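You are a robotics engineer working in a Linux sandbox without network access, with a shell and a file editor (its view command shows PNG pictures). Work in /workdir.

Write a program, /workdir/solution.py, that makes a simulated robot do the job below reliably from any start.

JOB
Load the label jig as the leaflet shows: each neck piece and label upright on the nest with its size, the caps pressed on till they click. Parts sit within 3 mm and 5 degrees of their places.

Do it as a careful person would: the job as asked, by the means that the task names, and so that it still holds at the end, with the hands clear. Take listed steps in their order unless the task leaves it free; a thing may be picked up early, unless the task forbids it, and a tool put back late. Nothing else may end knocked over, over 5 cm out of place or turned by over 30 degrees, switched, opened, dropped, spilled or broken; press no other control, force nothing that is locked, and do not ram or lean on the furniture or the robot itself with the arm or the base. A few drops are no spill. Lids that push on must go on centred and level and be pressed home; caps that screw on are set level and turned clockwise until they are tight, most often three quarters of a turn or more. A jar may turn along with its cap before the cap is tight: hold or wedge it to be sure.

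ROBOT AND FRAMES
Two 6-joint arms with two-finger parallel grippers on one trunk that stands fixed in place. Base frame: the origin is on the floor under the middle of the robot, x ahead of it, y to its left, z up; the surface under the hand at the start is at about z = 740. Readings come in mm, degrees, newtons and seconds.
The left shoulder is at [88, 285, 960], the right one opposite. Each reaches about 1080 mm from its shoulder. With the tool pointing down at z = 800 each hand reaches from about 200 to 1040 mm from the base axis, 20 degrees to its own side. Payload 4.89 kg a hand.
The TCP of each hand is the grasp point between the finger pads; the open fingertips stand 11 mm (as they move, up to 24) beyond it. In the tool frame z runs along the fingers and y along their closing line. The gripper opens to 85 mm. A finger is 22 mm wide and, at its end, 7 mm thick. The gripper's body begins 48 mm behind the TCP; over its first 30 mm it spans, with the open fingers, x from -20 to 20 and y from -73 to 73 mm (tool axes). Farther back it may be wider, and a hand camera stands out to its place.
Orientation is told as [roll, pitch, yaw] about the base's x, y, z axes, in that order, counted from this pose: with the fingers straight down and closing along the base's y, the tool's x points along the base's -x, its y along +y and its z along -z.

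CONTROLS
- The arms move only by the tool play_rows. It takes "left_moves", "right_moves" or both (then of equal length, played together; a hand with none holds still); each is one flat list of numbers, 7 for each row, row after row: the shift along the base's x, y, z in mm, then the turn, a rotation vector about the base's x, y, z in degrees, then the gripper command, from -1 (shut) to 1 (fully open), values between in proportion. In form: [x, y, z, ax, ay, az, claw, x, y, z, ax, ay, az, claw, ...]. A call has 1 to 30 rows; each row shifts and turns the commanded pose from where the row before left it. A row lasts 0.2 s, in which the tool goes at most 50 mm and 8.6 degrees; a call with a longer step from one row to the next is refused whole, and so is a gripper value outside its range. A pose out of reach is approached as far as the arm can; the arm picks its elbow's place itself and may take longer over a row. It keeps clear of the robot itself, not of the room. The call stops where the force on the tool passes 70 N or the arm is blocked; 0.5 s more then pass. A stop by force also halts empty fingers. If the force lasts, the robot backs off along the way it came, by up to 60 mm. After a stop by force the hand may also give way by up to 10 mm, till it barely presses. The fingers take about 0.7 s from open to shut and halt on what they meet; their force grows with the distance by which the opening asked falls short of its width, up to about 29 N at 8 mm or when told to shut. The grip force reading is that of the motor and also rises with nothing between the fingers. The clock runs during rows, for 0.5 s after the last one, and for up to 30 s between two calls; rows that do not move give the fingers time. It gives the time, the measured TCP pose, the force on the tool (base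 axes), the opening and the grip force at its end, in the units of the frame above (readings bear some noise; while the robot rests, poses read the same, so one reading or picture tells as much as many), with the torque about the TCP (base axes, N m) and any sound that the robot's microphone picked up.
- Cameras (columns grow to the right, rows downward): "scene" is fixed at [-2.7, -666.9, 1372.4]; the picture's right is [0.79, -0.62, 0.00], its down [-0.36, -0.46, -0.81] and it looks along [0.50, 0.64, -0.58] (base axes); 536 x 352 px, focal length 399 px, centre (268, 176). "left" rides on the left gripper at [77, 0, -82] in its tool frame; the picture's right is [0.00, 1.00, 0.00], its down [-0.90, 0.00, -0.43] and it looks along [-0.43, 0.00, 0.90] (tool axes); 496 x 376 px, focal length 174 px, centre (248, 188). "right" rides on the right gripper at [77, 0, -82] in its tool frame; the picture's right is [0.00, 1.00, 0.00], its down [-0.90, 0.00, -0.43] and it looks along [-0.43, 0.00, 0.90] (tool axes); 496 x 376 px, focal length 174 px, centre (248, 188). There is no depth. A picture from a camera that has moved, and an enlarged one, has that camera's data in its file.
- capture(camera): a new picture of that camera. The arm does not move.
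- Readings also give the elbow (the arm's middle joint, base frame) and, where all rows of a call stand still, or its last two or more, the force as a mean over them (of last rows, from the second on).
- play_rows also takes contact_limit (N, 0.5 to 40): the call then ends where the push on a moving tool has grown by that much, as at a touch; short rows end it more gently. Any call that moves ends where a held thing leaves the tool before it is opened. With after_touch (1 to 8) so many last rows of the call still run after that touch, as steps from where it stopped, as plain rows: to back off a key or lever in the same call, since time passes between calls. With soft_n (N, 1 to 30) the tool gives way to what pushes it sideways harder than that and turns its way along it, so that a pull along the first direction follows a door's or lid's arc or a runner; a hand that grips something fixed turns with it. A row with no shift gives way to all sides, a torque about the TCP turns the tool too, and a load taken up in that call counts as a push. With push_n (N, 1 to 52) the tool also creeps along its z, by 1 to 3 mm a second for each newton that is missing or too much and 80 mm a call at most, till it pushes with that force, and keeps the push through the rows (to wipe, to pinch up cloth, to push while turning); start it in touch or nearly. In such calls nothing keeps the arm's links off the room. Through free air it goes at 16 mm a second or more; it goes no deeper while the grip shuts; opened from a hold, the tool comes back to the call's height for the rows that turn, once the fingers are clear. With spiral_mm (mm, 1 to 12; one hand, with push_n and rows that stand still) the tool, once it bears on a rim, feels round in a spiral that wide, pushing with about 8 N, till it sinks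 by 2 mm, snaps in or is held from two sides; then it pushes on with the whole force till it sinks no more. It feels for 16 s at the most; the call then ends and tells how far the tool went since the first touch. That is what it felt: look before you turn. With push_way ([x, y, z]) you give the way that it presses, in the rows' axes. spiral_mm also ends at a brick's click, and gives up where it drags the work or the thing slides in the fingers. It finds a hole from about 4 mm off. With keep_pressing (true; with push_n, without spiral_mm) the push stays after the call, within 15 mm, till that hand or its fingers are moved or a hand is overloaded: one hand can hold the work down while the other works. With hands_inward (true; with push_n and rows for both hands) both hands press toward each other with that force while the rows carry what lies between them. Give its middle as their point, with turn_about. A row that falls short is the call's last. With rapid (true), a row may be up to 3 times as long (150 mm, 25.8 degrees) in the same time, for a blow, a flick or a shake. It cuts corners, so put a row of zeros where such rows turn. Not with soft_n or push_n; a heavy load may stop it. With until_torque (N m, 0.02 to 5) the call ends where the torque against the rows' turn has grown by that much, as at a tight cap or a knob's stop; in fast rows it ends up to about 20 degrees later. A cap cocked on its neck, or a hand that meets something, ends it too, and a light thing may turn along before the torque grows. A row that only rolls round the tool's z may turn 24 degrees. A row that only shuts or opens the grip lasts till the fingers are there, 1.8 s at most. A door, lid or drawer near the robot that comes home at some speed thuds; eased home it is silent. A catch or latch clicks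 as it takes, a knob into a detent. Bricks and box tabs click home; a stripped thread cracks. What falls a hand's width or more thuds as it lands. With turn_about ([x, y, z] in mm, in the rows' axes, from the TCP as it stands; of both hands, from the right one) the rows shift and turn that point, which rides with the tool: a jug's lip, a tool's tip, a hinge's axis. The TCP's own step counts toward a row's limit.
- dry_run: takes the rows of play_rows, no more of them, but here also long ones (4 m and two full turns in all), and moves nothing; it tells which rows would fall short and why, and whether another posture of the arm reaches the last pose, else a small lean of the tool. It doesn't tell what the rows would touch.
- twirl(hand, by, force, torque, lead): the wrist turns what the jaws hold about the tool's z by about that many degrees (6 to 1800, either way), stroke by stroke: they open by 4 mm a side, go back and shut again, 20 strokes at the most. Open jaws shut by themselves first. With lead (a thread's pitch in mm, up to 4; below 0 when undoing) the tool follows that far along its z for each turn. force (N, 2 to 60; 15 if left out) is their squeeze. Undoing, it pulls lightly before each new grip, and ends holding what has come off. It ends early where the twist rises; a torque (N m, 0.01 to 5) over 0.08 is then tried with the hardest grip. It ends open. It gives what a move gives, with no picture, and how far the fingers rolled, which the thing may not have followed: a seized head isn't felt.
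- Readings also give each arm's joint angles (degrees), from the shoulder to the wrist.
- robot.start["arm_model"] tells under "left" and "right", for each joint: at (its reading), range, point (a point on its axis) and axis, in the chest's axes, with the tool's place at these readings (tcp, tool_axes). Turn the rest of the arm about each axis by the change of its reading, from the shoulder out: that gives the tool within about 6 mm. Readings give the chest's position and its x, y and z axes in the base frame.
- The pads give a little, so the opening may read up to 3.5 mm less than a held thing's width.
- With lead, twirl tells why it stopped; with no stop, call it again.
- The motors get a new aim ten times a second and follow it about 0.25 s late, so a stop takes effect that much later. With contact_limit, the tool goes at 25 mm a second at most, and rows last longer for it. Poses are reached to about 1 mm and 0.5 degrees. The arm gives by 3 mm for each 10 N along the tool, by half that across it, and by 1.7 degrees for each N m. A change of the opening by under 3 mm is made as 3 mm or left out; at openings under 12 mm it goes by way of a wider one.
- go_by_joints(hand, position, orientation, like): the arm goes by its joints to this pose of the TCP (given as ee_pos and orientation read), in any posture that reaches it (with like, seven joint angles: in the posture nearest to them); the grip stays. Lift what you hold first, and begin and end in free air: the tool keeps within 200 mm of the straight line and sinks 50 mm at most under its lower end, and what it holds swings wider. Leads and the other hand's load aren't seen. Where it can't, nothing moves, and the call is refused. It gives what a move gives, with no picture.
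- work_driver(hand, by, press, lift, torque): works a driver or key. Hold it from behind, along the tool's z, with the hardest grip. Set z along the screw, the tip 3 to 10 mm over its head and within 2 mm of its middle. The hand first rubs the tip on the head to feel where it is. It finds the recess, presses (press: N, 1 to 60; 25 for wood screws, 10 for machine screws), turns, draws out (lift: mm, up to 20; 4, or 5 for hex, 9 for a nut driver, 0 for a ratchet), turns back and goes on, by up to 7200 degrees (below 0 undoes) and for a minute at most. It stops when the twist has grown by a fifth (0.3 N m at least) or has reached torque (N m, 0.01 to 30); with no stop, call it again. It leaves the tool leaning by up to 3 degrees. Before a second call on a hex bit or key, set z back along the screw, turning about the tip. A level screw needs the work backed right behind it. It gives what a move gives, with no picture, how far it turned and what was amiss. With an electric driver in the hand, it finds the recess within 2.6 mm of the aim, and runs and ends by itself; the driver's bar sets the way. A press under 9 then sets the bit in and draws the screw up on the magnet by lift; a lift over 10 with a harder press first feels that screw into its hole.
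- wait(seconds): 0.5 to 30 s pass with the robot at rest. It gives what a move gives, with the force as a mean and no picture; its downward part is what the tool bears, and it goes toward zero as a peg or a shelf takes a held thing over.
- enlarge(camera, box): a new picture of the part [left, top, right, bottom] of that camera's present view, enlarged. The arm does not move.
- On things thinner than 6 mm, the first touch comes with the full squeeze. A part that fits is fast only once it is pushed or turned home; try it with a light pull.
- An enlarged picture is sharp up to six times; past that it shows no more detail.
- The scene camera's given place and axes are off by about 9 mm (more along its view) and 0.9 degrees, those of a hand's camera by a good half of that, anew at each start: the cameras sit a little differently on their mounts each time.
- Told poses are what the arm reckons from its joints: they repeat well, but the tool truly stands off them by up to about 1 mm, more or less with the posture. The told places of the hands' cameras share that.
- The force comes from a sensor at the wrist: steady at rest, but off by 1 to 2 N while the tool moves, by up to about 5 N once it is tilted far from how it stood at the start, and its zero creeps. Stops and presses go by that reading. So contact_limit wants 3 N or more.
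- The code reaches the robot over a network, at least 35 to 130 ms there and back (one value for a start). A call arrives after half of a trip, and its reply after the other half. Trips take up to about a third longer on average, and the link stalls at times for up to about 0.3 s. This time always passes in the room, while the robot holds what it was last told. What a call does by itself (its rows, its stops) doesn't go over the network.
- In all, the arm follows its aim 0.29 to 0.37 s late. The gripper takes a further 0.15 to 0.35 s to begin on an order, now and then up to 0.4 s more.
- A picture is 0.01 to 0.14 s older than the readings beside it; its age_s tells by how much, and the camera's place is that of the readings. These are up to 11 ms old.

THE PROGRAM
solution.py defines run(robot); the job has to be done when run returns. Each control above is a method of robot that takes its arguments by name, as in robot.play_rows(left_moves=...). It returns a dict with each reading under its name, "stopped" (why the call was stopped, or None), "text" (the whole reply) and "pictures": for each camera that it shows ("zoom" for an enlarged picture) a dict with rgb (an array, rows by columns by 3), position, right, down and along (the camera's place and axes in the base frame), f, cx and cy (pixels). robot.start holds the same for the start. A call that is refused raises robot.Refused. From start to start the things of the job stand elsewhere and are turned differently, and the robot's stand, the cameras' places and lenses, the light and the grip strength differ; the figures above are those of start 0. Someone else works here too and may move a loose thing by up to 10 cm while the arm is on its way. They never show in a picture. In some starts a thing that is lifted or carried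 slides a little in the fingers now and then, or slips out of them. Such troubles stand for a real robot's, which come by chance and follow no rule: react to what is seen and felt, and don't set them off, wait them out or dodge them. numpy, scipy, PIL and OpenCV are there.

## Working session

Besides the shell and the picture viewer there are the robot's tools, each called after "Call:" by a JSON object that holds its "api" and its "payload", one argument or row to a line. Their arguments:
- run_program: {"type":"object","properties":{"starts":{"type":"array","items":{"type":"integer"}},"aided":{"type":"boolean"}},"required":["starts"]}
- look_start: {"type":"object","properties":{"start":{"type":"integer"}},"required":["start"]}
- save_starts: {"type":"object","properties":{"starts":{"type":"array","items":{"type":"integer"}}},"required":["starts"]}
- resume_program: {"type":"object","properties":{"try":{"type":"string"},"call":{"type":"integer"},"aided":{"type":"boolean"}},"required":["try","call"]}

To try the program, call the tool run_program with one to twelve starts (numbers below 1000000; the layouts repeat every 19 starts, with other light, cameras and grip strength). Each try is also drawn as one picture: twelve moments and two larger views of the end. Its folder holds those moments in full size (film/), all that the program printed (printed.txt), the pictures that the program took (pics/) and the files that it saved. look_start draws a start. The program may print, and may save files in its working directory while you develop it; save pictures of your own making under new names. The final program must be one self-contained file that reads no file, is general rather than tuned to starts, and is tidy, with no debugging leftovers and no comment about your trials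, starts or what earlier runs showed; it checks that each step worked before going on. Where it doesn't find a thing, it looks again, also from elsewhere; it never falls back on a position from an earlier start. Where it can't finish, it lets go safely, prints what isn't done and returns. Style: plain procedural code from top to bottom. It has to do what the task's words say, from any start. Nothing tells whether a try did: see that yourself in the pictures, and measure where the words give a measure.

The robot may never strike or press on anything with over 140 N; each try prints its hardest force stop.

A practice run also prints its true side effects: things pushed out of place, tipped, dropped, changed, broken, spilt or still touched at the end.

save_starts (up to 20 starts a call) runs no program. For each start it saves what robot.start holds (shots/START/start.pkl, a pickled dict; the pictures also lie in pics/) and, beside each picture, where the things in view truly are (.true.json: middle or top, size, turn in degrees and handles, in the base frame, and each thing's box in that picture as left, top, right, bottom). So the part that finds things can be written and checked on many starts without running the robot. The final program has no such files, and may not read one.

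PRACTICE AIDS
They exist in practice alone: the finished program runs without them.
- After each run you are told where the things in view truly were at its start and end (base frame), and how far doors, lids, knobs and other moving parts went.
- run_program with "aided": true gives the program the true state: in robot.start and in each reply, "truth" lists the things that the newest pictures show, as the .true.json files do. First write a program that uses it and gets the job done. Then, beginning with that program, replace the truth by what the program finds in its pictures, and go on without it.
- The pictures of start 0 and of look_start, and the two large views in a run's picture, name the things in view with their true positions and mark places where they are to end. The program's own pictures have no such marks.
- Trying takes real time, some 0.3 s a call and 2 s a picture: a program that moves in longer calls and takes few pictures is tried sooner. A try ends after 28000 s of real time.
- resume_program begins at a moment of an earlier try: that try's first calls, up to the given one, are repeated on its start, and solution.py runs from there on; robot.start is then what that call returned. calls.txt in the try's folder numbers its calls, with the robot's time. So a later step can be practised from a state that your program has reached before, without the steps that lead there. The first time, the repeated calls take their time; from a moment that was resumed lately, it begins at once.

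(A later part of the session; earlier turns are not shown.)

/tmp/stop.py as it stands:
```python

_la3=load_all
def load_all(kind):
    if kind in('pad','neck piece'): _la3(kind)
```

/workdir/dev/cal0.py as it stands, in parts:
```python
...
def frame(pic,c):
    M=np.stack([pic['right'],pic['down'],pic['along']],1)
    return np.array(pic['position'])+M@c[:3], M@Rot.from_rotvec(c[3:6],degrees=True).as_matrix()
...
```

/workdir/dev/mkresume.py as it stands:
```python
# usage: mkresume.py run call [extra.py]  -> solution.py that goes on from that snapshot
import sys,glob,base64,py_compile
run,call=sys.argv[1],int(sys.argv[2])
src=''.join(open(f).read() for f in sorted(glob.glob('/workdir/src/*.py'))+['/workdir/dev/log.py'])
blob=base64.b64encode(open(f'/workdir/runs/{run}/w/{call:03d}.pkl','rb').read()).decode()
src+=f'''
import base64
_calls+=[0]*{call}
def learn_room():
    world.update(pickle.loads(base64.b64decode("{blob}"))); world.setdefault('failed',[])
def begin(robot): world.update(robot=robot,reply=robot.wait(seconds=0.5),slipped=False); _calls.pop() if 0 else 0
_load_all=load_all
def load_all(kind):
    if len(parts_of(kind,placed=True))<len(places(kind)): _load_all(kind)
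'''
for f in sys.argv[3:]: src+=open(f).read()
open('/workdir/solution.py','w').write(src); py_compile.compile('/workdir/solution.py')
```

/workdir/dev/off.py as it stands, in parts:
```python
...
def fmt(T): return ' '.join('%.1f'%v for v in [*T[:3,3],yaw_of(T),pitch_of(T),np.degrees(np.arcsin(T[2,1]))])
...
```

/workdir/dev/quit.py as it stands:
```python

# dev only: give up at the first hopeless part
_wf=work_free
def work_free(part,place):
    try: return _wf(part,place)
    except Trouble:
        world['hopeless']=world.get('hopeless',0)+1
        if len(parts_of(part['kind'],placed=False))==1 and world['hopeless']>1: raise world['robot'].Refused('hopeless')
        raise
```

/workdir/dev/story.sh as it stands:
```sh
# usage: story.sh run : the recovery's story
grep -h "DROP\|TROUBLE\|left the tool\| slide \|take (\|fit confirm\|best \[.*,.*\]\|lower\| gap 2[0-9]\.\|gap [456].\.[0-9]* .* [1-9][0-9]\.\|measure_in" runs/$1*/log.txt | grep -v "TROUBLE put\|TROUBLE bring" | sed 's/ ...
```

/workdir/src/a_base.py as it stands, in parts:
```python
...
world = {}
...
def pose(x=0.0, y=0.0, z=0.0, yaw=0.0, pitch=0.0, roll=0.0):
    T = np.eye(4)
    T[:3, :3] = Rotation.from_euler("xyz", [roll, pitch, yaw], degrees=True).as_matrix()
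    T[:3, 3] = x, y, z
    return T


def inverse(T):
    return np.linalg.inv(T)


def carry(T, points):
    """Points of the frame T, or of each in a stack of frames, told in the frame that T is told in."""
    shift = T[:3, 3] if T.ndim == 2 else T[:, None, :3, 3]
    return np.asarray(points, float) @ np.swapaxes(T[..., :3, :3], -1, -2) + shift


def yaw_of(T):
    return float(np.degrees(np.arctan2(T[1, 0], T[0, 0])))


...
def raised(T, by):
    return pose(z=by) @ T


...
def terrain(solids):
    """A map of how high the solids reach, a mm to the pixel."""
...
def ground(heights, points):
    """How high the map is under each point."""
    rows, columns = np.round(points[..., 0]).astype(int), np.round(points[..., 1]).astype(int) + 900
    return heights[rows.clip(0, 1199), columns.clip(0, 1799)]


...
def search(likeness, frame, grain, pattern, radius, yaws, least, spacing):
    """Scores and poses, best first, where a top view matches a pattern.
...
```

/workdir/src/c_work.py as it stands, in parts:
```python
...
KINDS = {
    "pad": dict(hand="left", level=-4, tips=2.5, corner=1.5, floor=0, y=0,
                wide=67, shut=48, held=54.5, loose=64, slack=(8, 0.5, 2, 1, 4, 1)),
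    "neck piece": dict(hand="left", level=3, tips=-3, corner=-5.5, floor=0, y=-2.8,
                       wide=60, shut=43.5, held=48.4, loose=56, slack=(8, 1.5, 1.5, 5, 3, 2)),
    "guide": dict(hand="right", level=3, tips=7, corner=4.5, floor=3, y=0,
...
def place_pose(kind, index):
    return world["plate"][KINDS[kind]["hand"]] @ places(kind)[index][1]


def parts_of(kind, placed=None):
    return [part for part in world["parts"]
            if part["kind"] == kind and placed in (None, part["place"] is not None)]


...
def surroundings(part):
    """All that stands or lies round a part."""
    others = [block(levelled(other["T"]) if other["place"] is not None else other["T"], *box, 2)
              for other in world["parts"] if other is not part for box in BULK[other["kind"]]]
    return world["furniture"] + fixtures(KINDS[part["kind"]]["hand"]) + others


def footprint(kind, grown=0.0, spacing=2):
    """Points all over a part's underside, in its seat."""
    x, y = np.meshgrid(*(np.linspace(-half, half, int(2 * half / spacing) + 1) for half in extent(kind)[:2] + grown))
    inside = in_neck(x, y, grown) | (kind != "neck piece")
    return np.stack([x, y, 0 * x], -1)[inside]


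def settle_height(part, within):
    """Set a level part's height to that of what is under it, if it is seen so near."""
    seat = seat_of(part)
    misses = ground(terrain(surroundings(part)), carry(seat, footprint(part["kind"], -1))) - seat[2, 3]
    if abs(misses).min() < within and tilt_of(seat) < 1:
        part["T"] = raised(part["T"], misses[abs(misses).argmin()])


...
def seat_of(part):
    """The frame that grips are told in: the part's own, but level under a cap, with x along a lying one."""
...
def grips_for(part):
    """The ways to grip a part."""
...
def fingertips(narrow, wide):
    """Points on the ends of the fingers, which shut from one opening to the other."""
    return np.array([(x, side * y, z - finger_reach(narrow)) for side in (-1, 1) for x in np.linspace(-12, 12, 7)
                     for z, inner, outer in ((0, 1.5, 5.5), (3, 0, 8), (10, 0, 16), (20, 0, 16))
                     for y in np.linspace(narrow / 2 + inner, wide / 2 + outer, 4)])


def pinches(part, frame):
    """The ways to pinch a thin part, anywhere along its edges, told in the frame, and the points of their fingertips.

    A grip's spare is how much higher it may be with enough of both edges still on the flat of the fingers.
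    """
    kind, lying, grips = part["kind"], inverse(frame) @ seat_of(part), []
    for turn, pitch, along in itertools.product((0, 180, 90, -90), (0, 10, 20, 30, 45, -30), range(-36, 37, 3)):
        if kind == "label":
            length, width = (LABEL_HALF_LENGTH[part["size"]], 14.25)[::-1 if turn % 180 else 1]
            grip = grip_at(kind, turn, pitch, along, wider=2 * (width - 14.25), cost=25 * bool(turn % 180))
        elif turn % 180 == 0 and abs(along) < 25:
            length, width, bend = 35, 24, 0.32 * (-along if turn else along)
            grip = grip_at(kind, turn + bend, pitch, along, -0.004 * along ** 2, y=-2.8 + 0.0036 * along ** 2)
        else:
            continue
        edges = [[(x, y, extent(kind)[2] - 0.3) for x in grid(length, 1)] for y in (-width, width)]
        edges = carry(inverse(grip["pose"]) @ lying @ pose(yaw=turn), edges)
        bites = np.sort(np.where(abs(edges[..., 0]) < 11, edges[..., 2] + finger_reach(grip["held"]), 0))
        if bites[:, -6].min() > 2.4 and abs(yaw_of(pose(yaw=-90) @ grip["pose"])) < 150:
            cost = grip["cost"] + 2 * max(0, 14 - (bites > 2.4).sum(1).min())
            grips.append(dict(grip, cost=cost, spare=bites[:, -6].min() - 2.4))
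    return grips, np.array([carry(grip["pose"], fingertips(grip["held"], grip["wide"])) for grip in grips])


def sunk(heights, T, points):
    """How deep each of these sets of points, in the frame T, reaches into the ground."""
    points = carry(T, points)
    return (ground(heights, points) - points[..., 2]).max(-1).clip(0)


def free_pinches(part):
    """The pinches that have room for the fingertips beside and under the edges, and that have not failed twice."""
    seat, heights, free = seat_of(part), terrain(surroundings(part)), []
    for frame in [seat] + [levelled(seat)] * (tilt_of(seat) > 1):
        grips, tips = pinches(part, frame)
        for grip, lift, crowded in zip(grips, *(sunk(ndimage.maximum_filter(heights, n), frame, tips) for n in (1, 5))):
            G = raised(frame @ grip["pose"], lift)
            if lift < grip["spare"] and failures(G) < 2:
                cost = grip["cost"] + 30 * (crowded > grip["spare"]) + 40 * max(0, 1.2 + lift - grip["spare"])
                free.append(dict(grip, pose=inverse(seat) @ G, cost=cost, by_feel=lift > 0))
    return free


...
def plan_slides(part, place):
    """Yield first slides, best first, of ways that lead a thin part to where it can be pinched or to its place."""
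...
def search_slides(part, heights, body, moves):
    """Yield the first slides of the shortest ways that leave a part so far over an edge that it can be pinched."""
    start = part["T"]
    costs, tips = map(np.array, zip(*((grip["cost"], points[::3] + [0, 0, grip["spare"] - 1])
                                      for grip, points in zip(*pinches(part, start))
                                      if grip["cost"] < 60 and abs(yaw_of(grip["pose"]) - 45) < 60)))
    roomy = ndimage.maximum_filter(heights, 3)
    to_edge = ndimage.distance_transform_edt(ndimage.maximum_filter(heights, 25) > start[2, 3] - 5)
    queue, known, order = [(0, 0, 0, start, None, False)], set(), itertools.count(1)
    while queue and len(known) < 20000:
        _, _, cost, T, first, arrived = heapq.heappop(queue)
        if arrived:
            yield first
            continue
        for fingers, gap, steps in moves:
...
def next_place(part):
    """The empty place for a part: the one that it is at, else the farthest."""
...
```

Call:
{"api": "run_program", "payload": {
  "starts": [1,2,4,6]
}}

```text
start 1: the program crashed; ended at 394 s after 422 calls; force stops 0; side effects: none; picture: runs/050_start1/film.png
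truly, at the start (base frame, mm): label jig plate middle [545.0, -150.0, 757.0], turned -90.0 degrees; silicone pad middle [468.0, 214.0, 752.0], turned -90.0 degrees; small neck piece middle [635.0, 77.0, 756.0], turned -90.0 degrees; small neck label middle [485.0, -347.0, 755.0], turned -90.0 degrees; silicone pad middle [468.0, 76.0, 752.0], turned -90.0 degrees; medium neck piece middle [552.0, 77.0, 756.0], turned -90.0 degrees; medium neck label middle [625.0, -347.0, 755.0], turned -90.0 degrees; silicone pad middle [361.0, 249.0, 752.0], turned -87.0 degrees; large neck piece middle [635.0, 213.0, 756.0], turned -90.0 degrees; large neck label middle [415.0, -347.0, 755.0], turned -90.0 degrees; silicone pad middle [380.0, 27.0, 752.0], turned 114.0 degrees; extra large neck piece middle [552.0, 213.0, 756.0], turned -90.0 degrees; extra large neck label middle [555.0, -347.0, 755.0], turned -90.0 degrees; window guide middle [502.0, -464.0, 765.0], turned 177.0 degrees; window guide middle [510.0, -550.0, 765.0], turned 0.0 degrees; clamp cap middle [607.0, -411.0, 756.0], turned -18.0 degrees
truly, at the end (base frame, mm): label jig plate middle [545.0, -150.0, 757.0], turned -90.0 degrees; silicone pad middle [597.0, -90.0, 756.0], turned -90.0 degrees; small neck piece middle [596.0, -90.0, 761.0], turned -90.0 degrees; small neck label middle [485.0, -347.0, 755.0], turned -90.0 degrees; silicone pad middle [597.0, -209.0, 756.0], turned -90.0 degrees; medium neck piece middle [597.0, -210.0, 761.0], turned -90.0 degrees; medium neck label middle [625.0, -347.0, 755.0], turned -90.0 degrees; silicone pad middle [507.0, -90.0, 756.0], turned -90.0 degrees; large neck piece middle [617.0, 138.0, 755.0], turned -93.0 degrees; large neck label middle [415.0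, -347.0, 755.0], turned -90.0 degrees; silicone pad middle [508.0, -210.0, 756.0], turned 90.0 degrees; extra large neck piece middle [507.0, -210.0, 761.0], turned -90.0 degrees; extra large neck label middle [555.0, -347.0, 755.0], turned -90.0 degrees; window guide middle [502.0, -464.0, 765.0], turned 177.0 degrees; window guide middle [510.0, -550.0, 765.0], turned 0.0 degrees; clamp cap middle [607.0, -411.0, 756.0], turned -18.0 degrees
Trying again: the left hand stopped on its way (dropped).
Trying again: the left hand stopped on its way (dropped).
Trying again: the left hand stopped on its way (dropped).
Trying again: the left hand stopped on its way (dropped).
Traceback (most recent call last):
  File "solution.py", line 1849, in run
    _run(_Spy(robot)); LOG('end',{h:(np.round(world['mount'][h],1),_f(world['plate'][h])) for h in world['plate']})
    ~~~~^^^^^^^^^^^^^
  File "solution.py", line 1767, in run
    load_all(kind)
    ~~~~~~~~^^^^^^
  File "solution.py", line 1878, in load_all
    if kind in('pad','neck piece'): _la3(kind)
                                    ~~~~^^^^^^
  File "solution.py", line 1741, in load_all
    load_one(kind, wary=bool(troubles))
    ~~~~~~~~^^^^^^^^^^^^^^^^^^^^^^^^^^^
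  File "solution.py", line 1840, in load_one
    LOG('== load_one',kind,'call',len(_calls)); return _load_one(kind,wary)
                                                       ~~~~~~~~~^^^^^^^^^^^
  File "solution.py", line 1709, in load_one
    grips = grips_for(part)
  File "solution.py", line 1123, in grips_for
    return free_pinches(part)
  File "solution.py", line 1175, in free_pinches
    for grip, lift, crowded in zip(grips, *(sunk(ndimage.maximum_filter(heights, n), frame, tips) for n in (1, 5))):
                               ~~~^^^^^^^^^^^^^^^^^^^^^^^^^^^^^^^^^^^^^^^^^^^^^^^^^^^^^^^^^^^^^^^^^^^^^^^^^^^^^^^^^
  File "solution.py", line 1175, in <genexpr>
    for grip, lift, crowded in zip(grips, *(sunk(ndimage.maximum_filter(heights, n), frame, tips) for n in (1, 5))):
                                            ~~~~^^^^^^^^^^^^^^^^^^^^^^^^^^^^^^^^^^^^^^^^^^^^^^^^^
  File "solution.py", line 1166, in sunk
    points = carry(T, points)
  File "solution.py", line 66, in carry
    return np.asarray(points, float) @ np.swapaxes(T[..., :3, :3], -1, -2) + shift
           ~~~~~~~~~~~~~~~~~~~~~~~~~~^~~~~~~~~~~~~~~~~~~~~~~~~~~~~~~~~~~~~
ValueError: matmul: Input operand 1 has a mismatch in its core dimension 0, with gufunc signature (n?,k),(k,m?)->(n?,m?) (size 3 is different from 0)

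start 2: the program ran to its end; ended at 879 s after 1039 calls; force stops 0; side effects: none; picture: runs/050_start2/film.png
truly, at the start (base frame, mm): label jig plate middle [445.0, -150.0, 757.0], turned -90.0 degrees; silicone pad middle [368.0, 214.0, 752.0], turned -90.0 degrees; small neck piece middle [535.0, 77.0, 756.0], turned -90.0 degrees; small neck label middle [385.0, -347.0, 755.0], turned -90.0 degrees; silicone pad middle [368.0, 76.0, 752.0], turned -90.0 degrees; medium neck piece middle [452.0, 77.0, 756.0], turned -90.0 degrees; medium neck label middle [525.0, -347.0, 755.0], turned -90.0 degrees; silicone pad middle [248.0, 249.0, 752.0], turned -90.0 degrees; large neck piece middle [535.0, 213.0, 756.0], turned -90.0 degrees; large neck label middle [315.0, -347.0, 755.0], turned -90.0 degrees; silicone pad middle [282.0, 76.0, 752.0], turned -90.0 degrees; extra large neck piece middle [452.0, 213.0, 756.0], turned -90.0 degrees; extra large neck label middle [455.0, -347.0, 755.0], turned -90.0 degrees; window guide middle [410.0, -475.0, 765.0], turned 0.0 degrees; window guide middle [410.0, -550.0, 765.0], turned 0.0 degrees; clamp cap middle [570.0, -372.0, 756.0], turned 49.0 degrees
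truly, at the end (base frame, mm): label jig plate middle [445.0, -150.0, 757.0], turned -90.0 degrees; silicone pad middle [498.0, -90.0, 756.0], turned -90.0 degrees; small neck piece middle [497.0, -91.0, 762.0], turned -91.0 degrees; small neck label middle [385.0, -347.0, 755.0], turned -90.0 degrees; silicone pad middle [497.0, -210.0, 756.0], turned -90.0 degrees; medium neck piece middle [492.0, -136.0, 761.0], turned -92.0 degrees; medium neck label middle [525.0, -347.0, 755.0], turned -90.0 degrees; silicone pad middle [407.0, -90.0, 756.0], turned -90.0 degrees; large neck piece middle [408.0, -91.0, 761.0], turned -89.0 degrees; large neck label middle [315.0, -347.0, 755.0], turned -90.0 degrees; silicone pad middle [407.0, -209.0, 756.0], turned -90.0 degrees; extra large neck piece middle [407.0, -209.0, 761.0], turned -90.0 degrees; extra large neck label middle [455.0, -347.0, 755.0], turned -90.0 degrees; window guide middle [410.0, -475.0, 765.0], turned 0.0 degrees; window guide middle [410.0, -550.0, 765.0], turned 0.0 degrees; clamp cap middle [570.0, -372.0, 756.0], turned 49.0 degrees
Trying again: the left hand stopped on its way (dropped).
Trying again: a neck piece is not where it was.
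Trying again: a neck piece is not in the fingers.
Trying again: a neck piece is not in the fingers.
Trying again: the left hand finds no way to [ 496. -232.  783.].
Trying again: the left hand stopped on its way (dropped).
Trying again: the neck piece does not sit true.
Trying again: the neck piece does not sit true.
Trying again: the neck piece does not sit true.
Trying again: the neck piece lies where it can neither be pinched nor slid.
Trying again: the neck piece lies where it can neither be pinched nor slid.
Trying again: the left hand stopped on its way (dropped).
Trying again: the left hand stopped on its way (dropped).
Trying again: a neck piece is not in the fingers.
Trying again: a neck piece is not in the fingers.
Trying again: a neck piece is not in the fingers.
Trying again: no loose neck piece was found.
Stopped: not every neck piece could be loaded.
Not done: neck pieces, guides, caps, labels.

start 4: the program crashed; ended at 399 s after 420 calls; force stops 0; side effects: none; picture: runs/050_start4/film.png
truly, at the start (base frame, mm): label jig plate middle [495.0, -100.0, 757.0], turned -90.0 degrees; silicone pad middle [418.0, 264.0, 752.0], turned -90.0 degrees; small neck piece middle [585.0, 127.0, 756.0], turned -90.0 degrees; small neck label middle [435.0, -297.0, 755.0], turned -90.0 degrees; silicone pad middle [418.0, 126.0, 752.0], turned -90.0 degrees; medium neck piece middle [502.0, 127.0, 756.0], turned -90.0 degrees; medium neck label middle [575.0, -297.0, 755.0], turned -90.0 degrees; silicone pad middle [332.0, 264.0, 752.0], turned -90.0 degrees; large neck piece middle [585.0, 263.0, 756.0], turned -90.0 degrees; large neck label middle [365.0, -297.0, 755.0], turned -90.0 degrees; silicone pad middle [332.0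, 126.0, 752.0], turned -90.0 degrees; extra large neck piece middle [502.0, 263.0, 756.0], turned -90.0 degrees; extra large neck label middle [505.0, -297.0, 755.0], turned -90.0 degrees; window guide middle [460.0, -425.0, 765.0], turned 0.0 degrees; window guide middle [460.0, -500.0, 765.0], turned 0.0 degrees; clamp cap middle [623.0, -343.0, 756.0], turned -10.0 degrees
truly, at the end (base frame, mm): label jig plate middle [495.0, -100.0, 757.0], turned -90.0 degrees; silicone pad middle [547.0, -40.0, 756.0], turned -90.0 degrees; small neck piece middle [547.0, -40.0, 761.0], turned -90.0 degrees; small neck label middle [435.0, -297.0, 755.0], turned -90.0 degrees; silicone pad middle [547.0, -160.0, 756.0], turned -90.0 degrees; medium neck piece middle [548.0, -159.0, 761.0], turned -90.0 degrees; medium neck label middle [575.0, -297.0, 755.0], turned -90.0 degrees; silicone pad middle [457.0, -40.0, 756.0], turned -90.0 degrees; large neck piece middle [563.0, 205.0, 754.0], turned -90.0 degrees; large neck label middle [365.0, -297.0, 755.0], turned -90.0 degrees; silicone pad middle [457.0, -160.0, 756.0], turned -90.0 degrees; extra large neck piece middle [457.0, -160.0, 761.0], turned -90.0 degrees; extra large neck label middle [505.0, -297.0, 755.0], turned -90.0 degrees; window guide middle [460.0, -425.0, 765.0], turned 0.0 degrees; window guide middle [460.0, -500.0, 765.0], turned 0.0 degrees; clamp cap middle [623.0, -343.0, 756.0], turned -10.0 degrees
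Trying again: the left hand stopped on its way (dropped).
Trying again: the left hand stopped on its way (dropped).
Trying again: the left hand stopped on its way (dropped).
Trying again: the left hand stopped on its way (dropped).
Traceback (most recent call last):
  File "solution.py", line 1849, in run
    _run(_Spy(robot)); LOG('end',{h:(np.round(world['mount'][h],1),_f(world['plate'][h])) for h in world['plate']})
    ~~~~^^^^^^^^^^^^^
  File "solution.py", line 1767, in run
    load_all(kind)
    ~~~~~~~~^^^^^^
  File "solution.py", line 1878, in load_all
    if kind in('pad','neck piece'): _la3(kind)
                                    ~~~~^^^^^^
  File "solution.py", line 1741, in load_all
    load_one(kind, wary=bool(troubles))
    ~~~~~~~~^^^^^^^^^^^^^^^^^^^^^^^^^^^
  File "solution.py", line 1840, in load_one
    LOG('== load_one',kind,'call',len(_calls)); return _load_one(kind,wary)
                                                       ~~~~~~~~~^^^^^^^^^^^
  File "solution.py", line 1709, in load_one
    grips = grips_for(part)
  File "solution.py", line 1123, in grips_for
    return free_pinches(part)
  File "solution.py", line 1175, in free_pinches
    for grip, lift, crowded in zip(grips, *(sunk(ndimage.maximum_filter(heights, n), frame, tips) for n in (1, 5))):
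                               ~~~^^^^^^^^^^^^^^^^^^^^^^^^^^^^^^^^^^^^^^^^^^^^^^^^^^^^^^^^^^^^^^^^^^^^^^^^^^^^^^^^^
  File "solution.py", line 1175, in <genexpr>
    for grip, lift, crowded in zip(grips, *(sunk(ndimage.maximum_filter(heights, n), frame, tips) for n in (1, 5))):
                                            ~~~~^^^^^^^^^^^^^^^^^^^^^^^^^^^^^^^^^^^^^^^^^^^^^^^^^
  File "solution.py", line 1166, in sunk
    points = carry(T, points)
  File "solution.py", line 66, in carry
    return np.asarray(points, float) @ np.swapaxes(T[..., :3, :3], -1, -2) + shift
           ~~~~~~~~~~~~~~~~~~~~~~~~~~^~~~~~~~~~~~~~~~~~~~~~~~~~~~~~~~~~~~~
ValueError: matmul: Input operand 1 has a mismatch in its core dimension 0, with gufunc signature (n?,k),(k,m?)->(n?,m?) (size 3 is different from 0)

start 6: the program crashed; ended at 281 s after 292 calls; force stops 0; side effects: none; picture: runs/050_start6/film.png
truly, at the start (base frame, mm): label jig plate middle [495.0, 50.0, 757.0], turned -90.0 degrees; silicone pad middle [418.0, 414.0, 752.0], turned -90.0 degrees; small neck piece middle [585.0, 277.0, 756.0], turned -90.0 degrees; small neck label middle [435.0, -147.0, 755.0], turned -90.0 degrees; silicone pad middle [418.0, 276.0, 752.0], turned -90.0 degrees; medium neck piece middle [502.0, 277.0, 756.0], turned -90.0 degrees; medium neck label middle [575.0, -147.0, 755.0], turned -90.0 degrees; silicone pad middle [311.0, 473.0, 752.0], turned -65.0 degrees; large neck piece middle [585.0, 413.0, 756.0], turned -90.0 degrees; large neck label middle [365.0, -147.0, 755.0], turned -90.0 degrees; silicone pad middle [305.0, 312.0, 752.0], turned -169.0 degrees; extra large neck piece middle [502.0, 413.0, 756.0], turned -90.0 degrees; extra large neck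 label middle [505.0, -147.0, 755.0], turned -90.0 degrees; window guide middle [460.0, -275.0, 765.0], turned 0.0 degrees; window guide middle [460.0, -350.0, 765.0], turned 0.0 degrees; clamp cap middle [602.0, -223.0, 756.0], turned 106.0 degrees
truly, at the end (base frame, mm): label jig plate middle [495.0, 50.0, 757.0], turned -90.0 degrees; silicone pad middle [547.0, 110.0, 756.0], turned -90.0 degrees; small neck piece middle [564.0, 189.0, 765.0], turned -87.0 degrees; small neck label middle [435.0, -147.0, 755.0], turned -90.0 degrees; silicone pad middle [547.0, -9.0, 756.0], turned -90.0 degrees; medium neck piece middle [546.0, -10.0, 761.0], turned -90.0 degrees; medium neck label middle [575.0, -147.0, 755.0], turned -90.0 degrees; silicone pad middle [457.0, 110.0, 756.0], turned -90.0 degrees; large neck piece middle [585.0, 413.0, 756.0], turned -90.0 degrees; large neck label middle [365.0, -147.0, 755.0], turned -90.0 degrees; silicone pad middle [457.0, -9.0, 756.0], turned -90.0 degrees; extra large neck piece middle [502.0, 413.0, 756.0], turned -90.0 degrees; extra large neck label middle [505.0, -147.0, 755.0], turned -90.0 degrees; window guide middle [460.0, -275.0, 765.0], turned 0.0 degrees; window guide middle [460.0, -350.0, 765.0], turned 0.0 degrees; clamp cap middle [602.0, -223.0, 756.0], turned 106.0 degrees
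Trying again: the left hand stopped on its way (dropped).
Trying again: the left hand stopped on its way (dropped).
Traceback (most recent call last):
  File "solution.py", line 1849, in run
    _run(_Spy(robot)); LOG('end',{h:(np.round(world['mount'][h],1),_f(world['plate'][h])) for h in world['plate']})
    ~~~~^^^^^^^^^^^^^
  File "solution.py", line 1767, in run
    load_all(kind)
    ~~~~~~~~^^^^^^
  File "solution.py", line 1878, in load_all
    if kind in('pad','neck piece'): _la3(kind)
                                    ~~~~^^^^^^
  File "solution.py", line 1741, in load_all
    load_one(kind, wary=bool(troubles))
    ~~~~~~~~^^^^^^^^^^^^^^^^^^^^^^^^^^^
  File "solution.py", line 1840, in load_one
    LOG('== load_one',kind,'call',len(_calls)); return _load_one(kind,wary)
                                                       ~~~~~~~~~^^^^^^^^^^^
  File "solution.py", line 1709, in load_one
    grips = grips_for(part)
  File "solution.py", line 1123, in grips_for
    return free_pinches(part)
  File "solution.py", line 1175, in free_pinches
    for grip, lift, crowded in zip(grips, *(sunk(ndimage.maximum_filter(heights, n), frame, tips) for n in (1, 5))):
                               ~~~^^^^^^^^^^^^^^^^^^^^^^^^^^^^^^^^^^^^^^^^^^^^^^^^^^^^^^^^^^^^^^^^^^^^^^^^^^^^^^^^^
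  File "solution.py", line 1175, in <genexpr>
    for grip, lift, crowded in zip(grips, *(sunk(ndimage.maximum_filter(heights, n), frame, tips) for n in (1, 5))):
                                            ~~~~^^^^^^^^^^^^^^^^^^^^^^^^^^^^^^^^^^^^^^^^^^^^^^^^^
  File "solution.py", line 1166, in sunk
    points = carry(T, points)
  File "solution.py", line 66, in carry
    return np.asarray(points, float) @ np.swapaxes(T[..., :3, :3], -1, -2) + shift
           ~~~~~~~~~~~~~~~~~~~~~~~~~~^~~~~~~~~~~~~~~~~~~~~~~~~~~~~~~~~~~~~
ValueError: matmul: Input operand 1 has a mismatch in its core dimension 0, with gufunc signature (n?,k),(k,m?)->(n?,m?) (size 3 is different from 0)
```

```bash
cd /workdir; for r in 1 4 6; do echo "## $r"; sh dev/story.sh 050_start$r | grep -A40 DROP | grep "DROP\|best\|slide\|TROUBLE take\|confirm" | cut -c1-130; done; echo; sh dev/story.sh 050_start2 | grep -A200 DROP | cut -c1-150 | head -90
```

```text
## 1
 188.3 DROP neck piece M 0 of 10 20.8 145.5 54.6 -90.0 -0.2 -0.1
 207.1    best [63, 64, 65] neck piece M | 4.5 224.4 3.3 -89.5 0.0 -0.4 | s 0.95
 228.9    fit confirm [69] neck piece M | 51.4 -60.5 8.3 -89.8 0.1 0.1 | s 0.94
 236.6    best [70, 71, 72] neck piece S | 90.3 227.0 3.3 -90.0 0.1 -0.1 | s 0.93
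 249.7 DROP neck piece S 2 of 7 51.8 60.4 55.1 -90.2 0.1 -0.0
 273.8    best [82, 83, 84] neck piece S | 77.7 151.6 6.1 -90.8 -3.4 1.1 | s 0.91
 295.2    fit confirm [88] neck piece S | 51.2 59.9 8.0 -89.7 -0.1 -0.2 | s 0.95
 303.3    best [89, 90, 91] neck piece XL | 7.4 363.2 3.4 -90.0 0.2 -0.3 | s 0.94
 315.7 DROP neck piece XL 2 of 13 -11.4 193.6 55.7 -89.9 -0.0 -0.0
 333.9    best [98, 99, 100] neck piece XL | 10.0 284.4 3.4 -95.4 0.3 -0.3 | s 0.91
 356.0    fit confirm [104] neck piece XL | -38.1 -60.2 8.0 -90.0 -0.1 0.1 | s 0.93
 363.6    best [105, 106, 107] neck piece L | 90.4 363.1 3.3 -90.0 -0.0 -0.3 | s 0.94
 376.1 DROP neck piece L 2 of 11 26.2 211.5 54.6 -89.9 0.5 -0.1
 394.1    best [113, 114, 115] neck piece L | 72.9 287.9 2.8 -93.3 0.6 13.4 | s 0.94
## 4
 176.6 DROP neck piece M 1 of 10 25.8 103.4 55.2 -90.0 -0.1 -0.1
 202.7    best [63, 64, 65] neck piece M | 10.2 205.7 3.2 -90.1 0.1 0.2 | s 0.90
 225.2    fit confirm [69] neck piece M | 52.7 -58.9 8.3 -89.9 -0.2 -0.0 | s 0.97
 233.5    best [70, 71, 72] neck piece S | 90.6 227.1 3.5 -89.9 0.3 -0.2 | s 0.92
 246.2 DROP neck piece S 1 of 7 61.4 101.1 54.7 -90.0 0.3 0.1
 272.1    best [82, 83, 84] neck piece S | 83.3 167.4 2.3 -92.1 2.6 0.0 | s 0.90
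 294.0    fit confirm [88] neck piece S | 51.7 60.0 8.1 -90.1 -0.2 0.1 | s 0.99
 302.2    best [89, 90, 91] neck piece XL | 7.6 363.1 3.6 -90.0 -0.1 0.1 | s 0.90
 315.7 DROP neck piece XL 2 of 13 -10.5 192.6 55.1 -90.0 0.1 0.1
 335.3    best [98, 99, 100] neck piece XL | 4.5 301.5 3.3 -89.6 -0.1 0.0 | s 0.90
 358.2    fit confirm [104] neck piece XL | -37.8 -60.1 8.4 -90.1 0.1 0.1 | s 0.93
 366.5    best [105, 106, 107] neck piece L | 90.7 363.1 3.3 -89.9 0.4 -0.1 | s 0.92
 379.2 DROP neck piece L 2 of 11 26.0 211.2 56.1 -89.9 0.3 0.0
 398.5    best [113, 114, 115] neck piece L | 68.2 305.4 1.9 -90.2 -0.1 11.6 | s 0.92
## 6
 185.5 DROP neck piece M 2 of 10 32.7 62.7 53.3 -89.8 0.2 -0.1
 211.8    best [63, 64, 65] neck piece M | 11.8 165.1 1.7 -85.5 2.5 0.3 | s 0.88
 234.1    fit confirm [69] neck piece M | 51.3 -59.7 8.4 -89.6 0.1 -0.1 | s 0.94
 242.3    best [70, 71, 72] neck piece S | 90.2 227.2 3.1 -90.0 0.0 -0.1 | s 0.95
 255.2 DROP neck piece S 3 of 7 51.5 59.3 41.3 -90.0 0.2 0.1
 280.8    best [82, 83, 84] neck piece S | 69.3 139.0 12.0 -87.6 -3.4 -28.7 | s 0.91

 173.7 DROP neck piece M 4 of 10 46.5 -18.2 54.8 -90.1 0.1 0.0
 199.5    best [63, 64, 65] neck piece M | 33.6 70.5 9.0 -90.3 0.9 1.0 | s 0.95
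 199.5 slide ('neck piece', 'M') 50 call 214 fingers 0.0 -5.0 0.0 90.0 -0.0 0.0 | 33.4 70.6 7.4 -90.4 -0.0 0.0 -> 66.0 13.2 7.4 -90.4 -0.0 0.0 floor 8
 205.4    lower 28.6 70.5 29.2 -0.3 -0.0 0.0 -> 2.5 
 220.6    best [66, 67, 68] neck piece M | 59.9 24.0 1.2 -84.3 2.1 19.8 | s 0.49
 220.6    best [66, 67, 68] neck piece M | 60.2 22.2 16.5 -84.1 -0.3 -25.2 | s 0.48
 220.6    best [66, 67, 68] neck piece M | 60.5 21.5 0.0 -83.7 0.4 22.0 | s 0.48
 245.3    best [78, 79, 80] neck piece M | 57.4 38.9 8.3 -89.1 -0.1 -0.1 | s 0.97
 245.3 slide ('neck piece', 'M') 50 call 272 fingers 0.0 -5.0 0.0 90.0 -0.0 0.0 | 57.1 39.0 7.4 -89.2 -0.0 0.0 -> 41.1 10.2 7.4 -89.2 -0.0 0.0 floor 8
 251.0    lower 52.4 38.8 29.2 0.9 -0.0 0.0 -> 1.3 
 262.6    best [81, 82, 83] neck piece M | 45.0 23.6 8.2 -89.6 0.3 -0.0 | s 0.95
 262.6 take ('neck piece', 'M') call 292
 271.8    lower 46.2 -3.3 28.7 -83.8 30.0 0.0 -> -1.9 
 274.9 TROUBLE take a neck piece is not in the fingers
 300.8    best [94, 95, 96] neck piece M | 45.5 24.6 8.3 -90.9 0.1 -0.0 | s 0.95
 300.8 take ('neck piece', 'M') call 337
 309.3    lower 46.5 -6.2 29.0 -85.1 45.0 0.0 -> -1.5 
 312.7 TROUBLE take a neck piece is not in the fingers
 338.1    best [107, 108, 109] neck piece M | 45.0 24.5 8.1 -90.4 0.1 0.2 | s 0.96
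 338.1 slide ('neck piece', 'M') 50 call 382 fingers 0.0 -5.0 0.0 90.0 -0.0 0.0 | 44.8 24.7 7.4 -90.5 -0.0 0.0 -> 37.2 11.7 7.4 -90.5 -0.0 0.0 floor 8
 343.8    lower 40.0 24.6 29.2 -0.4 -0.0 0.0 -> 0.8 
 354.1    best [110, 111, 112] neck piece M | 39.2 15.4 8.2 -90.5 0.2 0.2 | s 0.95
 354.1 take ('neck piece', 'M') call 402
 363.0    lower 37.4 -6.4 26.0 -87.7 45.0 0.0 -> -1.5 
 366.8    gap 43.176 47.5 12.6
 374.0    lower 37.7 -7.5 25.9 -88.2 44.6 -0.1 -> 0.1 
 390.6    best [116, 117, 118] neck piece S | 90.2 227.2 3.2 -89.9 0.3 -0.2 | s 0.95
 390.6 take ('neck piece', 'S') call 437
 397.9    lower 87.2 226.9 21.4 -90.0 -0.0 0.0 -> 0.1 
 399.6    gap 43.5 48.8 16.4
 403.4 DROP neck piece S 1 of 7 61.7 102.5 54.5 -90.0 -0.2 -0.1
 428.2    best [129, 130, 131] neck piece S | 93.6 193.7 3.2 -102.0 0.0 -0.2 | s 0.90
 428.2 take ('neck piece', 'S') call 485
 435.1    lower 90.7 194.5 21.4 78.1 -0.0 0.0 -> -0.2 
 437.2    gap 43.5 48.5 16.2
 440.8    fit measure_in_hand [134] neck piece S | 51.3 60.0 42.1 -89.9 -0.5 -0.5 | s 0.93
 444.6    lower 49.2 60.1 30.0 89.7 -0.3 -0.8 -> -0.7 
 448.9    fit confirm [135] neck piece S | 53.1 59.3 9.7 -89.7 0.2 -0.4 | s 0.99
 448.9 TROUBLE confirm the neck piece does not sit true
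 461.9    best [138, 139, 140] neck piece S | 53.2 59.3 9.8 -89.7 -0.0 0.2 | s 0.96
 461.9 take ('neck piece', 'S') call 523
 470.2    lower 54.4 80.2 29.7 83.6 -0.0 0.0 -> -1.9 
 473.6    gap 41.736 45.5 11.6
 476.6    fit measure_in_hand [143] neck piece S | 53.8 58.2 40.5 -86.0 -1.3 0.2 | s 0.94
 480.5    lower 53.0 82.2 30.1 79.3 -1.0 0.4 -> -0.1 
 484.7    fit confirm [144] neck piece S | 51.7 59.4 9.7 -90.1 0.4 -0.2 | s 0.89
 484.7 TROUBLE confirm the neck piece does not sit true
 497.4    best [147, 148, 149] neck piece S | 51.8 59.3 9.8 -90.1 0.1 0.1 | s 0.95
 497.4 take ('neck piece', 'S') call 562
 505.7    lower 52.7 80.2 29.7 83.2 -0.0 0.0 -> -1.8 
 509.5    gap 41.736 45.5 12.8
 512.5    fit measure_in_hand [152] neck piece S | 54.3 57.8 40.1 -87.6 -0.5 0.4 | s 0.91
 516.4    lower 53.0 82.3 30.0 80.4 -0.3 0.5 -> -0.2 
 520.5    fit confirm [153] neck piece S | 52.3 60.5 9.4 -89.2 -1.2 -0.1 | s 0.91
 520.5 TROUBLE confirm the neck piece does not sit true
 533.5    best [156, 157, 158] neck piece S | 52.5 60.6 9.8 -89.4 -2.0 0.4 | s 0.96
 533.5 TROUBLE work_free the neck piece lies where it can neither be pinched nor slid
 546.4    best [161, 162, 163] neck piece S | 52.4 60.7 9.8 -89.5 -2.1 0.5 | s 0.95
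 546.4 TROUBLE work_free the neck piece lies where it can neither be pinched nor slid
 560.4    best [166, 167, 168] neck piece XL | 7.2 363.1 3.5 -90.0 0.1 -0.5 | s 0.94
 560.4 take ('neck piece', 'XL') call 643
 567.8    lower 4.4 362.6 21.5 -90.0 -0.0 0.0 -> 0.0 
 569.3    gap 43.5 48.5 15.6
 572.0 DROP neck piece XL 0 of 13 -2.2 277.6 55.0 -90.0 0.3 -0.8
 601.3    best [182, 183, 184] neck piece XL | 6.8 351.4 3.2 -92.4 -0.2 -0.3 | s 0.92
 601.3 take ('neck piece', 'XL') call 700
 608.5    lower 4.0 351.5 21.5 87.7 -0.0 0.0 -> -0.1 
 610.5    gap 43.5 48.5 16.4
 615.5    fit measure_in_hand [187] neck piece XL | -37.7 -60.7 41.3 -89.8 0.0 1.0 | s 0.96
 619.3    lower -40.5 -59.9 29.9 89.9 0.2 0.7 -> -0.4 
 623.3    fit confirm [188] neck piece XL | -38.3 -59.0 8.2 -90.0 -0.0 -0.1 | s 0.94
 631.0    best [189, 190, 191] neck piece L | 90.3 363.2 3.1 -90.0 0.1 -0.2 | s 0.94
 631.0 take ('neck piece', 'L') call 729
 638.4    lower 87.3 362.6 21.5 -90.0 -0.0 0.0 -> -0.2 
 640.5    gap 43.5 48.5 15.8
 644.6 DROP neck piece L 6 of 11 -38.4 59.7 55.2 -89.9 -0.1 0.1
 673.6    best [205, 206, 207] neck piece L | 0.3 129.5 5.4 -93.3 -6.9 -6.3 | s 0.89
 673.6 take ('neck piece', 'L') call 786
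 682.4    lower 5.9 158.1 20.6 81.9 27.5 5.4 -> -1.9 
 685.5 TROUBLE take a neck piece is not in the fingers
 714.4    best [221, 222, 223] neck piece L | -0.3 127.5 5.6 -92.1 -6.5 -7.4 | s 0.92
 714.4 take ('neck piece', 'L') call 840
 723.6    lower 4.3 159.7 20.3 89.7 51.8 6.7 -> -2.0 
 730.0    fit measure_in_hand [226] neck piece L | -38.3 59.7 43.2 -88.9 -0.7 -0.2 | s 0.89
 733.8    lower -35.9 90.3 31.2 83.5 44.3 0.1 -> -0.2 
 737.9    fit confirm [227] neck piece L | -37.4 59.1 7.7 -89.0 -0.1 0.1 | s 0.93
 745.6    best [228, 229, 230] neck piece S | 52.8 60.7 9.9 -89.6 -2.0 0.4 | s 0.95
 745.6 take ('neck piece', 'S') call 870
 754.5    lower 51.5 48.6 29.5 -85.8 -0.0 0.0 -> -1.5 
 757.8 TROUBLE take a neck piece is not in the fingers
```

```bash
cd /workdir && cat > dev/slips.py <<'E'
import glob,re,sys,os
for d in sorted(glob.glob('/workdir/runs/0[2-9]*')):
    if not os.path.exists(d+'/log.txt'): continue
    L=open(d+'/log.txt').read().split('\n')
    if any('DROP' in l for l in L) or len(L)<150: continue
    out=[]; kind=None; t0=0; n=0
    for l in L:
        m=re.search(r"take \('([a-z ]+)', (\S+)\)",l)
        if m: kind=m.group(1)[:5]; n+=1
        f=l.split()
        if len(f)>1 and f[1]=='gap': t0=float(f[0])
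        if 'left the tool' in l: out.append('%s#%d+%.1fs%s'%(kind,n,float(f[0])-t0,'R' if 'rapid' in l else ''))
        if 'measure_in_hand' in l and '| d' in l:
            dd=list(map(float,l.split('| d')[1].split('|')[0].split()))
            if max(map(abs,dd[:3]))>2.5 or max(map(abs,dd[3:]))>3.5: out.append('(slide %s#%d %.0f/%.0f)'%(kind,n,max(map(abs,dd[:3])),max(map(abs,dd[3:]))))
    print(d.split('/')[-1],n,' '.join(out))
E
python3 dev/slips.py
```

```text
020_start1 8 
022_start0 13 
022_start10 21 
022_start13 21 (slide guide#9 3/1)
022_start14 15 pad#2+3.0s pad#2+3.0s
022_start15 33 label#21+3.5s label#21+3.5s label#31+68.8s
022_start2 18 
022_start3 10 (slide pad#2 5/3) (slide pad#3 3/2) (slide pad#6 5/3) (slide pad#7 6/3) (slide pad#8 5/3) (slide pad#10 5/3)
022_start6 13 
022_start7 15 neck #9+1.1s
022_start8 16 pad#1+3.1s pad#1+3.1s (slide guide#11 5/5)
029_start0 22 (slide neck #8 2/4)
029_start11 37 
030_start12 19 pad#4+3.4s pad#4+3.4s
030_start16 18 
030_start17 34 label#20+3.3s label#20+3.3s
030_start20 19 
030_start22 18 
030_start23 19 
030_start25 20 
030_start26 22 
030_start27 35 (slide neck #8 6/4) label#24+2.9s label#24+2.9s
030_start33 21 
030_start34 35 pad#1+4.3s pad#1+4.3s (slide pad#5 2/4) (slide neck #7 7/3) label#22+3.7s label#22+3.7s label#26+3.8s label#26+3.8s
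038_start19 25 pad#3+3.1s pad#3+3.1s (slide neck #9 7/5) (slide guide#11 4/5) (slide cap#21 3/3)
038_start21 18 (slide guide#10 4/4)
038_start24 21 pad#2+1.2s label#18+3.7sR
038_start28 19 
038_start29 20 
038_start31 18 
038_start32 20 
038_start35 20 label#15+4.5sR
038_start36 25 (slide guide#9 5/5) label#24+3.2sR
038_start37 18 
038_start45 26 pad#4+3.9s pad#4+3.9s guide#11+1.5s guide#12+1.5s label#23+3.4sR
038_start52 21 
039_start22 0 None#0+7.6s
```

```bash
cd /workdir && for r in 029_start0 030_start27 030_start34 038_start19 038_start21 038_start36; do awk -v r=$r '/measure_in_hand/{split($0,a,"\\| d "); split(a[2],b," "); m=0; for(i=1;i<=6;i++){v=b[i]<0?-b[i]:b[i]; if(v>m)m=v}; if(m>2.8) print r,$5,$6,a[2]}' runs/$r/log.txt; done; python3 - <<'E'
import glob,numpy as np
D={}
for d in glob.glob('/workdir/runs/03[08]*'):
    for l in open(d+'/log.txt'):
        if 'fit measure_in_hand' in l:
            k=l.split(']')[1].split()[0]; D.setdefault(k,[]).append(list(map(float,l.split('| d')[1].split('|')[0].split())))
for k,v in D.items():
    v=np.array(v); print(k,len(v),'med',np.median(v,0),'p90',np.percentile(abs(v),90,axis=0).round(1),'max',abs(v).max(0))
E
grep -h -B1 -A6 "left the tool" runs/038_start{24,35,45}/log.txt | grep "play\|best \[.*,.*\]\|bring" | cut -c1-230
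```

```text
029_start0 neck piece 1.8 1.0 -0.3 4.0 -0.4 1.0 | s 0.86
030_start27 neck piece 5.9 0.0 0.5 3.7 0.1 -0.1 | s 0.89
030_start34 pad None 0.2 -0.0 -2.5 0.0 -4.5 -0.0 | s 0.53
030_start34 neck piece -6.7 1.5 0.0 -3.1 0.5 0.6 | s 1.00
038_start19 neck piece 7.0 0.5 1.0 4.7 0.4 -1.3 | s 1.00
038_start19 guide None -1.3 0.1 -4.5 0.4 4.7 0.1 | s 1.00
038_start19 cap None -1.0 -0.7 -2.8 0.0 -3.3 0.4 | s 0.90
038_start21 guide None -0.4 -0.5 -3.7 -0.3 3.5 0.1 | s 1.00
038_start36 guide None 2.9 0.4 5.1 -0.2 4.8 -0.0 | s 1.00
038_start36 label L -1.4 -0.4 0.1 -1.6 -3.1 -1.4 | s 0.83
pad 104 med [ 0.  -0.2  0.   0.   0.1  0. ] p90 [0.6 0.9 0.6 0.3 0.5 0.3] max [0.8 1.3 2.5 0.6 4.5 0.6]
neck 92 med [0.  0.3 0.2 0.1 0.1 0.5] p90 [0.6 0.9 0.5 0.6 0.5 1.3] max [7.  1.5 1.  4.7 1.2 2.5]
guide 48 med [ 0.35 -0.25  0.1   0.    0.55  0.  ] p90 [1.7 0.7 1.3 0.4 2.6 0.1] max [2.9 1.  5.1 1.  4.8 0.1]
cap 92 med [ 0.05 -0.2  -0.65  0.   -0.5   0.1 ] p90 [0.5 1.  1.1 0.  0.8 0.7] max [1.  1.2 2.8 0.  3.3 0.9]
label 91 med [ 0.   0.4 -0.1 -0.1  0.  -0.1] p90 [0.5 1.1 0.4 1.3 0.3 0.8] max [1.4 1.5 0.6 1.7 3.1 1.4]
  99.6    play {} stopped in row 3 (left hand): the held thing left the tool; the commanded pose is now the measured one [] [329.1, 173.2, 812.2] [-0.4, 0.3, 0.2]
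 600.8 bring_label ('label', 'M') call 678
 603.5    play {'rapid': True} stopped in row 11 (right hand): the held thing left the tool; the commanded pose is now the measured one [] [500.6, -144.4, 793.5] [0.9, 0.1, 0.0]
 603.5 TROUBLE bring_label a label is not in the fingers
 483.1 bring_label ('label', 'XL') call 477
 486.4    play {'rapid': True} stopped in row 11 (right hand): the held thing left the tool; the commanded pose is now the measured one [] [451.5, -185.2, 794.9] [0.8, 0.8, 0.0]
 486.4 TROUBLE bring_label a label is not in the fingers
 141.3    play {} stopped in row 11 (left hand): the held thing left the tool; the commanded pose is now the measured one [] [505.5, -40.0, 804.6] [0.7, -0.2, -0.3]
 308.7    play {} stopped in row 3 (right hand): the held thing left the tool; the commanded pose is now the measured one [] [510.3, -500.0, 826.5] [0.6, 0.0, -1.3]
 336.4    play {} stopped in row 3 (right hand): the held thing left the tool; the commanded pose is now the measured one [] [509.9, -501.6, 827.0] [0.2, 0.3, -0.7]
 657.4 bring_label ('label', 'M') call 735
 659.7    play {'rapid': True} stopped in row 8 (right hand): the held thing left the tool; the commanded pose is now the measured one [] [550.7, -266.4, 793.8] [0.2, -0.8, -0.7]
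 659.7 TROUBLE bring_label a label is not in the fingers
```

```bash
cd /workdir && python3 - <<'E'
p='src/c_work.py'; s=open(p).read()
s=s.replace('''        grips, tips = pinches(part, frame)
        for grip, lift, crowded in zip(grips, *(sunk(ndimage.maximum_filter(heights, n), frame, tips) for n in (1, 5))):
            G = raised(frame @ grip["pose"], lift)
''','''        for grip in pinches(part, frame):
            lift, crowded = (sunk(floor, frame, grip["points"]) for floor in (heights, roomy))
            G = raised(frame @ grip["pose"], lift)
''')
s=s.replace('''    seat, heights, free = seat_of(part), terrain(surroundings(part)), []
''','''    seat, heights, free = seat_of(part), terrain(surroundings(part)), []
    roomy = ndimage.maximum_filter(heights, 5)
''')
s=s.replace('''            grips.append(dict(grip, cost=cost, spare=bites[:, -6].min() - 2.4))
    return grips, np.array([carry(grip["pose"], fingertips(grip["held"], grip["wide"])) for grip in grips])
''','''            points = carry(grip["pose"], fingertips(grip["held"], grip["wide"]))
            grips.append(dict(grip, cost=cost, spare=bites[:, -6].min() - 2.4, points=points))
    return grips
''')
s=s.replace('''    """The ways to pinch a thin part, anywhere along its edges, told in the frame, and the points of their fingertips.

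    A grip's spare is how much higher it may be with enough of both edges still on the flat of the fingers.
''','''    """The ways to pinch a thin part, anywhere along its edges, told in the frame.

    A grip's points are those of its fingertips. Its spare is how much higher it may be with enough of both
    edges still on the flat of the fingers.
''')
s=s.replace('''    costs, tips = map(np.array, zip(*((grip["cost"], points[::3] + [0, 0, grip["spare"] - 1])
                                      for grip, points in zip(*pinches(part, start))
                                      if grip["cost"] < 60 and abs(yaw_of(grip["pose"]) - 45) < 60)))
''','''    grips = [grip for grip in pinches(part, start) if grip["cost"] < 60 and abs(yaw_of(grip["pose"]) - 45) < 60]
    costs = np.array([grip["cost"] for grip in grips])
    tips = np.array([grip["points"][::3] + [0, 0, grip["spare"] - 1] for grip in grips])
''')
open(p,'w').write(s)
E
cat > dev/fuzz.py <<'E'
exec(open('/workdir/dev/off.py').read())
import time,traceback
rng=np.random.default_rng(int(sys.argv[1])); snap=sys.argv[2]; kind=sys.argv[3]
world.update(pickle.load(open(snap,'rb')))
part=parts_of(kind,placed=False)[0] if parts_of(kind,placed=False) else None
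if part is None:
    part=parts_of(kind)[0]; part['place']=None
hand=KINDS[kind]['hand']; P=world['plate'][hand]
for i in range(int(sys.argv[4])):
    T=P@pose(rng.uniform(-260,170),rng.uniform(-450,450),0,rng.uniform(-180,180),*(rng.normal(0,rng.choice([.2,5,15,40]),2)))
    H=terrain(surroundings(part)); pts=carry(T,footprint(kind)); T=raised(T,(ground(H,pts)-pts[:,2]).max()+rng.choice([0,0,-1,3]))
    part.update(T=T,examined=True); t=time.time()
    try:
        settle_height(part,1.2); g=grips_for(part); n=-1
        if not g: n=len(list(itertools.islice(plan_slides(part,place_pose(kind,next_place(part))),30)))
        if time.time()-t>12: print('slow %.0f'%(time.time()-t),fmt(inverse(P)@T),len(g),n)
    except Exception: print(fmt(inverse(P)@T),traceback.format_exc().split('\n')[-5:])
print('done')
E
ls runs/050_start4/w | tail -1; (timeout 500 python3 dev/fuzz.py 1 runs/050_start4/w/$(ls runs/050_start4/w | tail -1) "neck piece" 60 > /tmp/f1.txt 2>&1 &  timeout 500 python3 dev/fuzz.py 2 runs/038_start36/w/789.pkl label 80 > /tmp/f2.txt 2>&1; wait); cut -c1-260 /tmp/f1.txt /tmp/f2.txt
```

```text
403.pkl
slow 22 120.8 144.3 20.6 -91.6 -24.5 -16.3 0 0
slow 13 -219.8 89.6 1.7 -86.3 3.0 -24.1 0 30
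done
done
```

```bash
cd /workdir && ls runs/050_start6/w | tail -1; python3 dev/mkresume.py 050_start4 403 /tmp/stop.py dev/quit.py
```

```text
265.pkl
```

Call:
{"api": "resume_program", "payload": {
  "try": "050_start4",
  "call": 403
}}

```text
start 4: the program ran to its end; ended at 426 s after 52 calls; force stops 0; side effects: none; picture: runs/051_start4/film.png
truly, at the start (base frame, mm): label jig plate middle [495.0, -100.0, 757.0], turned -90.0 degrees; silicone pad middle [418.0, 264.0, 752.0], turned -90.0 degrees; small neck piece middle [585.0, 127.0, 756.0], turned -90.0 degrees; small neck label middle [435.0, -297.0, 755.0], turned -90.0 degrees; silicone pad middle [418.0, 126.0, 752.0], turned -90.0 degrees; medium neck piece middle [502.0, 127.0, 756.0], turned -90.0 degrees; medium neck label middle [575.0, -297.0, 755.0], turned -90.0 degrees; silicone pad middle [332.0, 264.0, 752.0], turned -90.0 degrees; large neck piece middle [585.0, 263.0, 756.0], turned -90.0 degrees; large neck label middle [365.0, -297.0, 755.0], turned -90.0 degrees; silicone pad middle [332.0, 126.0, 752.0], turned -90.0 degrees; extra large neck piece middle [502.0, 263.0, 756.0], turned -90.0 degrees; extra large neck label middle [505.0, -297.0, 755.0], turned -90.0 degrees; window guide middle [460.0, -425.0, 765.0], turned 0.0 degrees; window guide middle [460.0, -500.0, 765.0], turned 0.0 degrees; clamp cap middle [623.0, -343.0, 756.0], turned -10.0 degrees
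truly, at the end (base frame, mm): label jig plate middle [495.0, -100.0, 757.0], turned -90.0 degrees; silicone pad middle [547.0, -40.0, 756.0], turned -90.0 degrees; small neck piece middle [547.0, -40.0, 761.0], turned -90.0 degrees; small neck label middle [435.0, -297.0, 755.0], turned -90.0 degrees; silicone pad middle [547.0, -160.0, 756.0], turned -90.0 degrees; medium neck piece middle [548.0, -159.0, 761.0], turned -90.0 degrees; medium neck label middle [575.0, -297.0, 755.0], turned -90.0 degrees; silicone pad middle [457.0, -40.0, 756.0], turned -90.0 degrees; large neck piece middle [563.0, 205.0, 754.0], turned -90.0 degrees; large neck label middle [365.0, -297.0, 755.0], turned -90.0 degrees; silicone pad middle [457.0, -160.0, 756.0], turned -90.0 degrees; extra large neck piece middle [457.0, -160.0, 761.0], turned -90.0 degrees; extra large neck label middle [505.0, -297.0, 755.0], turned -90.0 degrees; window guide middle [460.0, -425.0, 765.0], turned 0.0 degrees; window guide middle [460.0, -500.0, 765.0], turned 0.0 degrees; clamp cap middle [623.0, -343.0, 756.0], turned -10.0 degrees
Trying again: there seems to be no room to grip the neck piece.
Trying again: the neck piece lies where it can neither be pinched nor slid.
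Stopped: hopeless.
Not done: neck pieces, guides, caps, labels.
```

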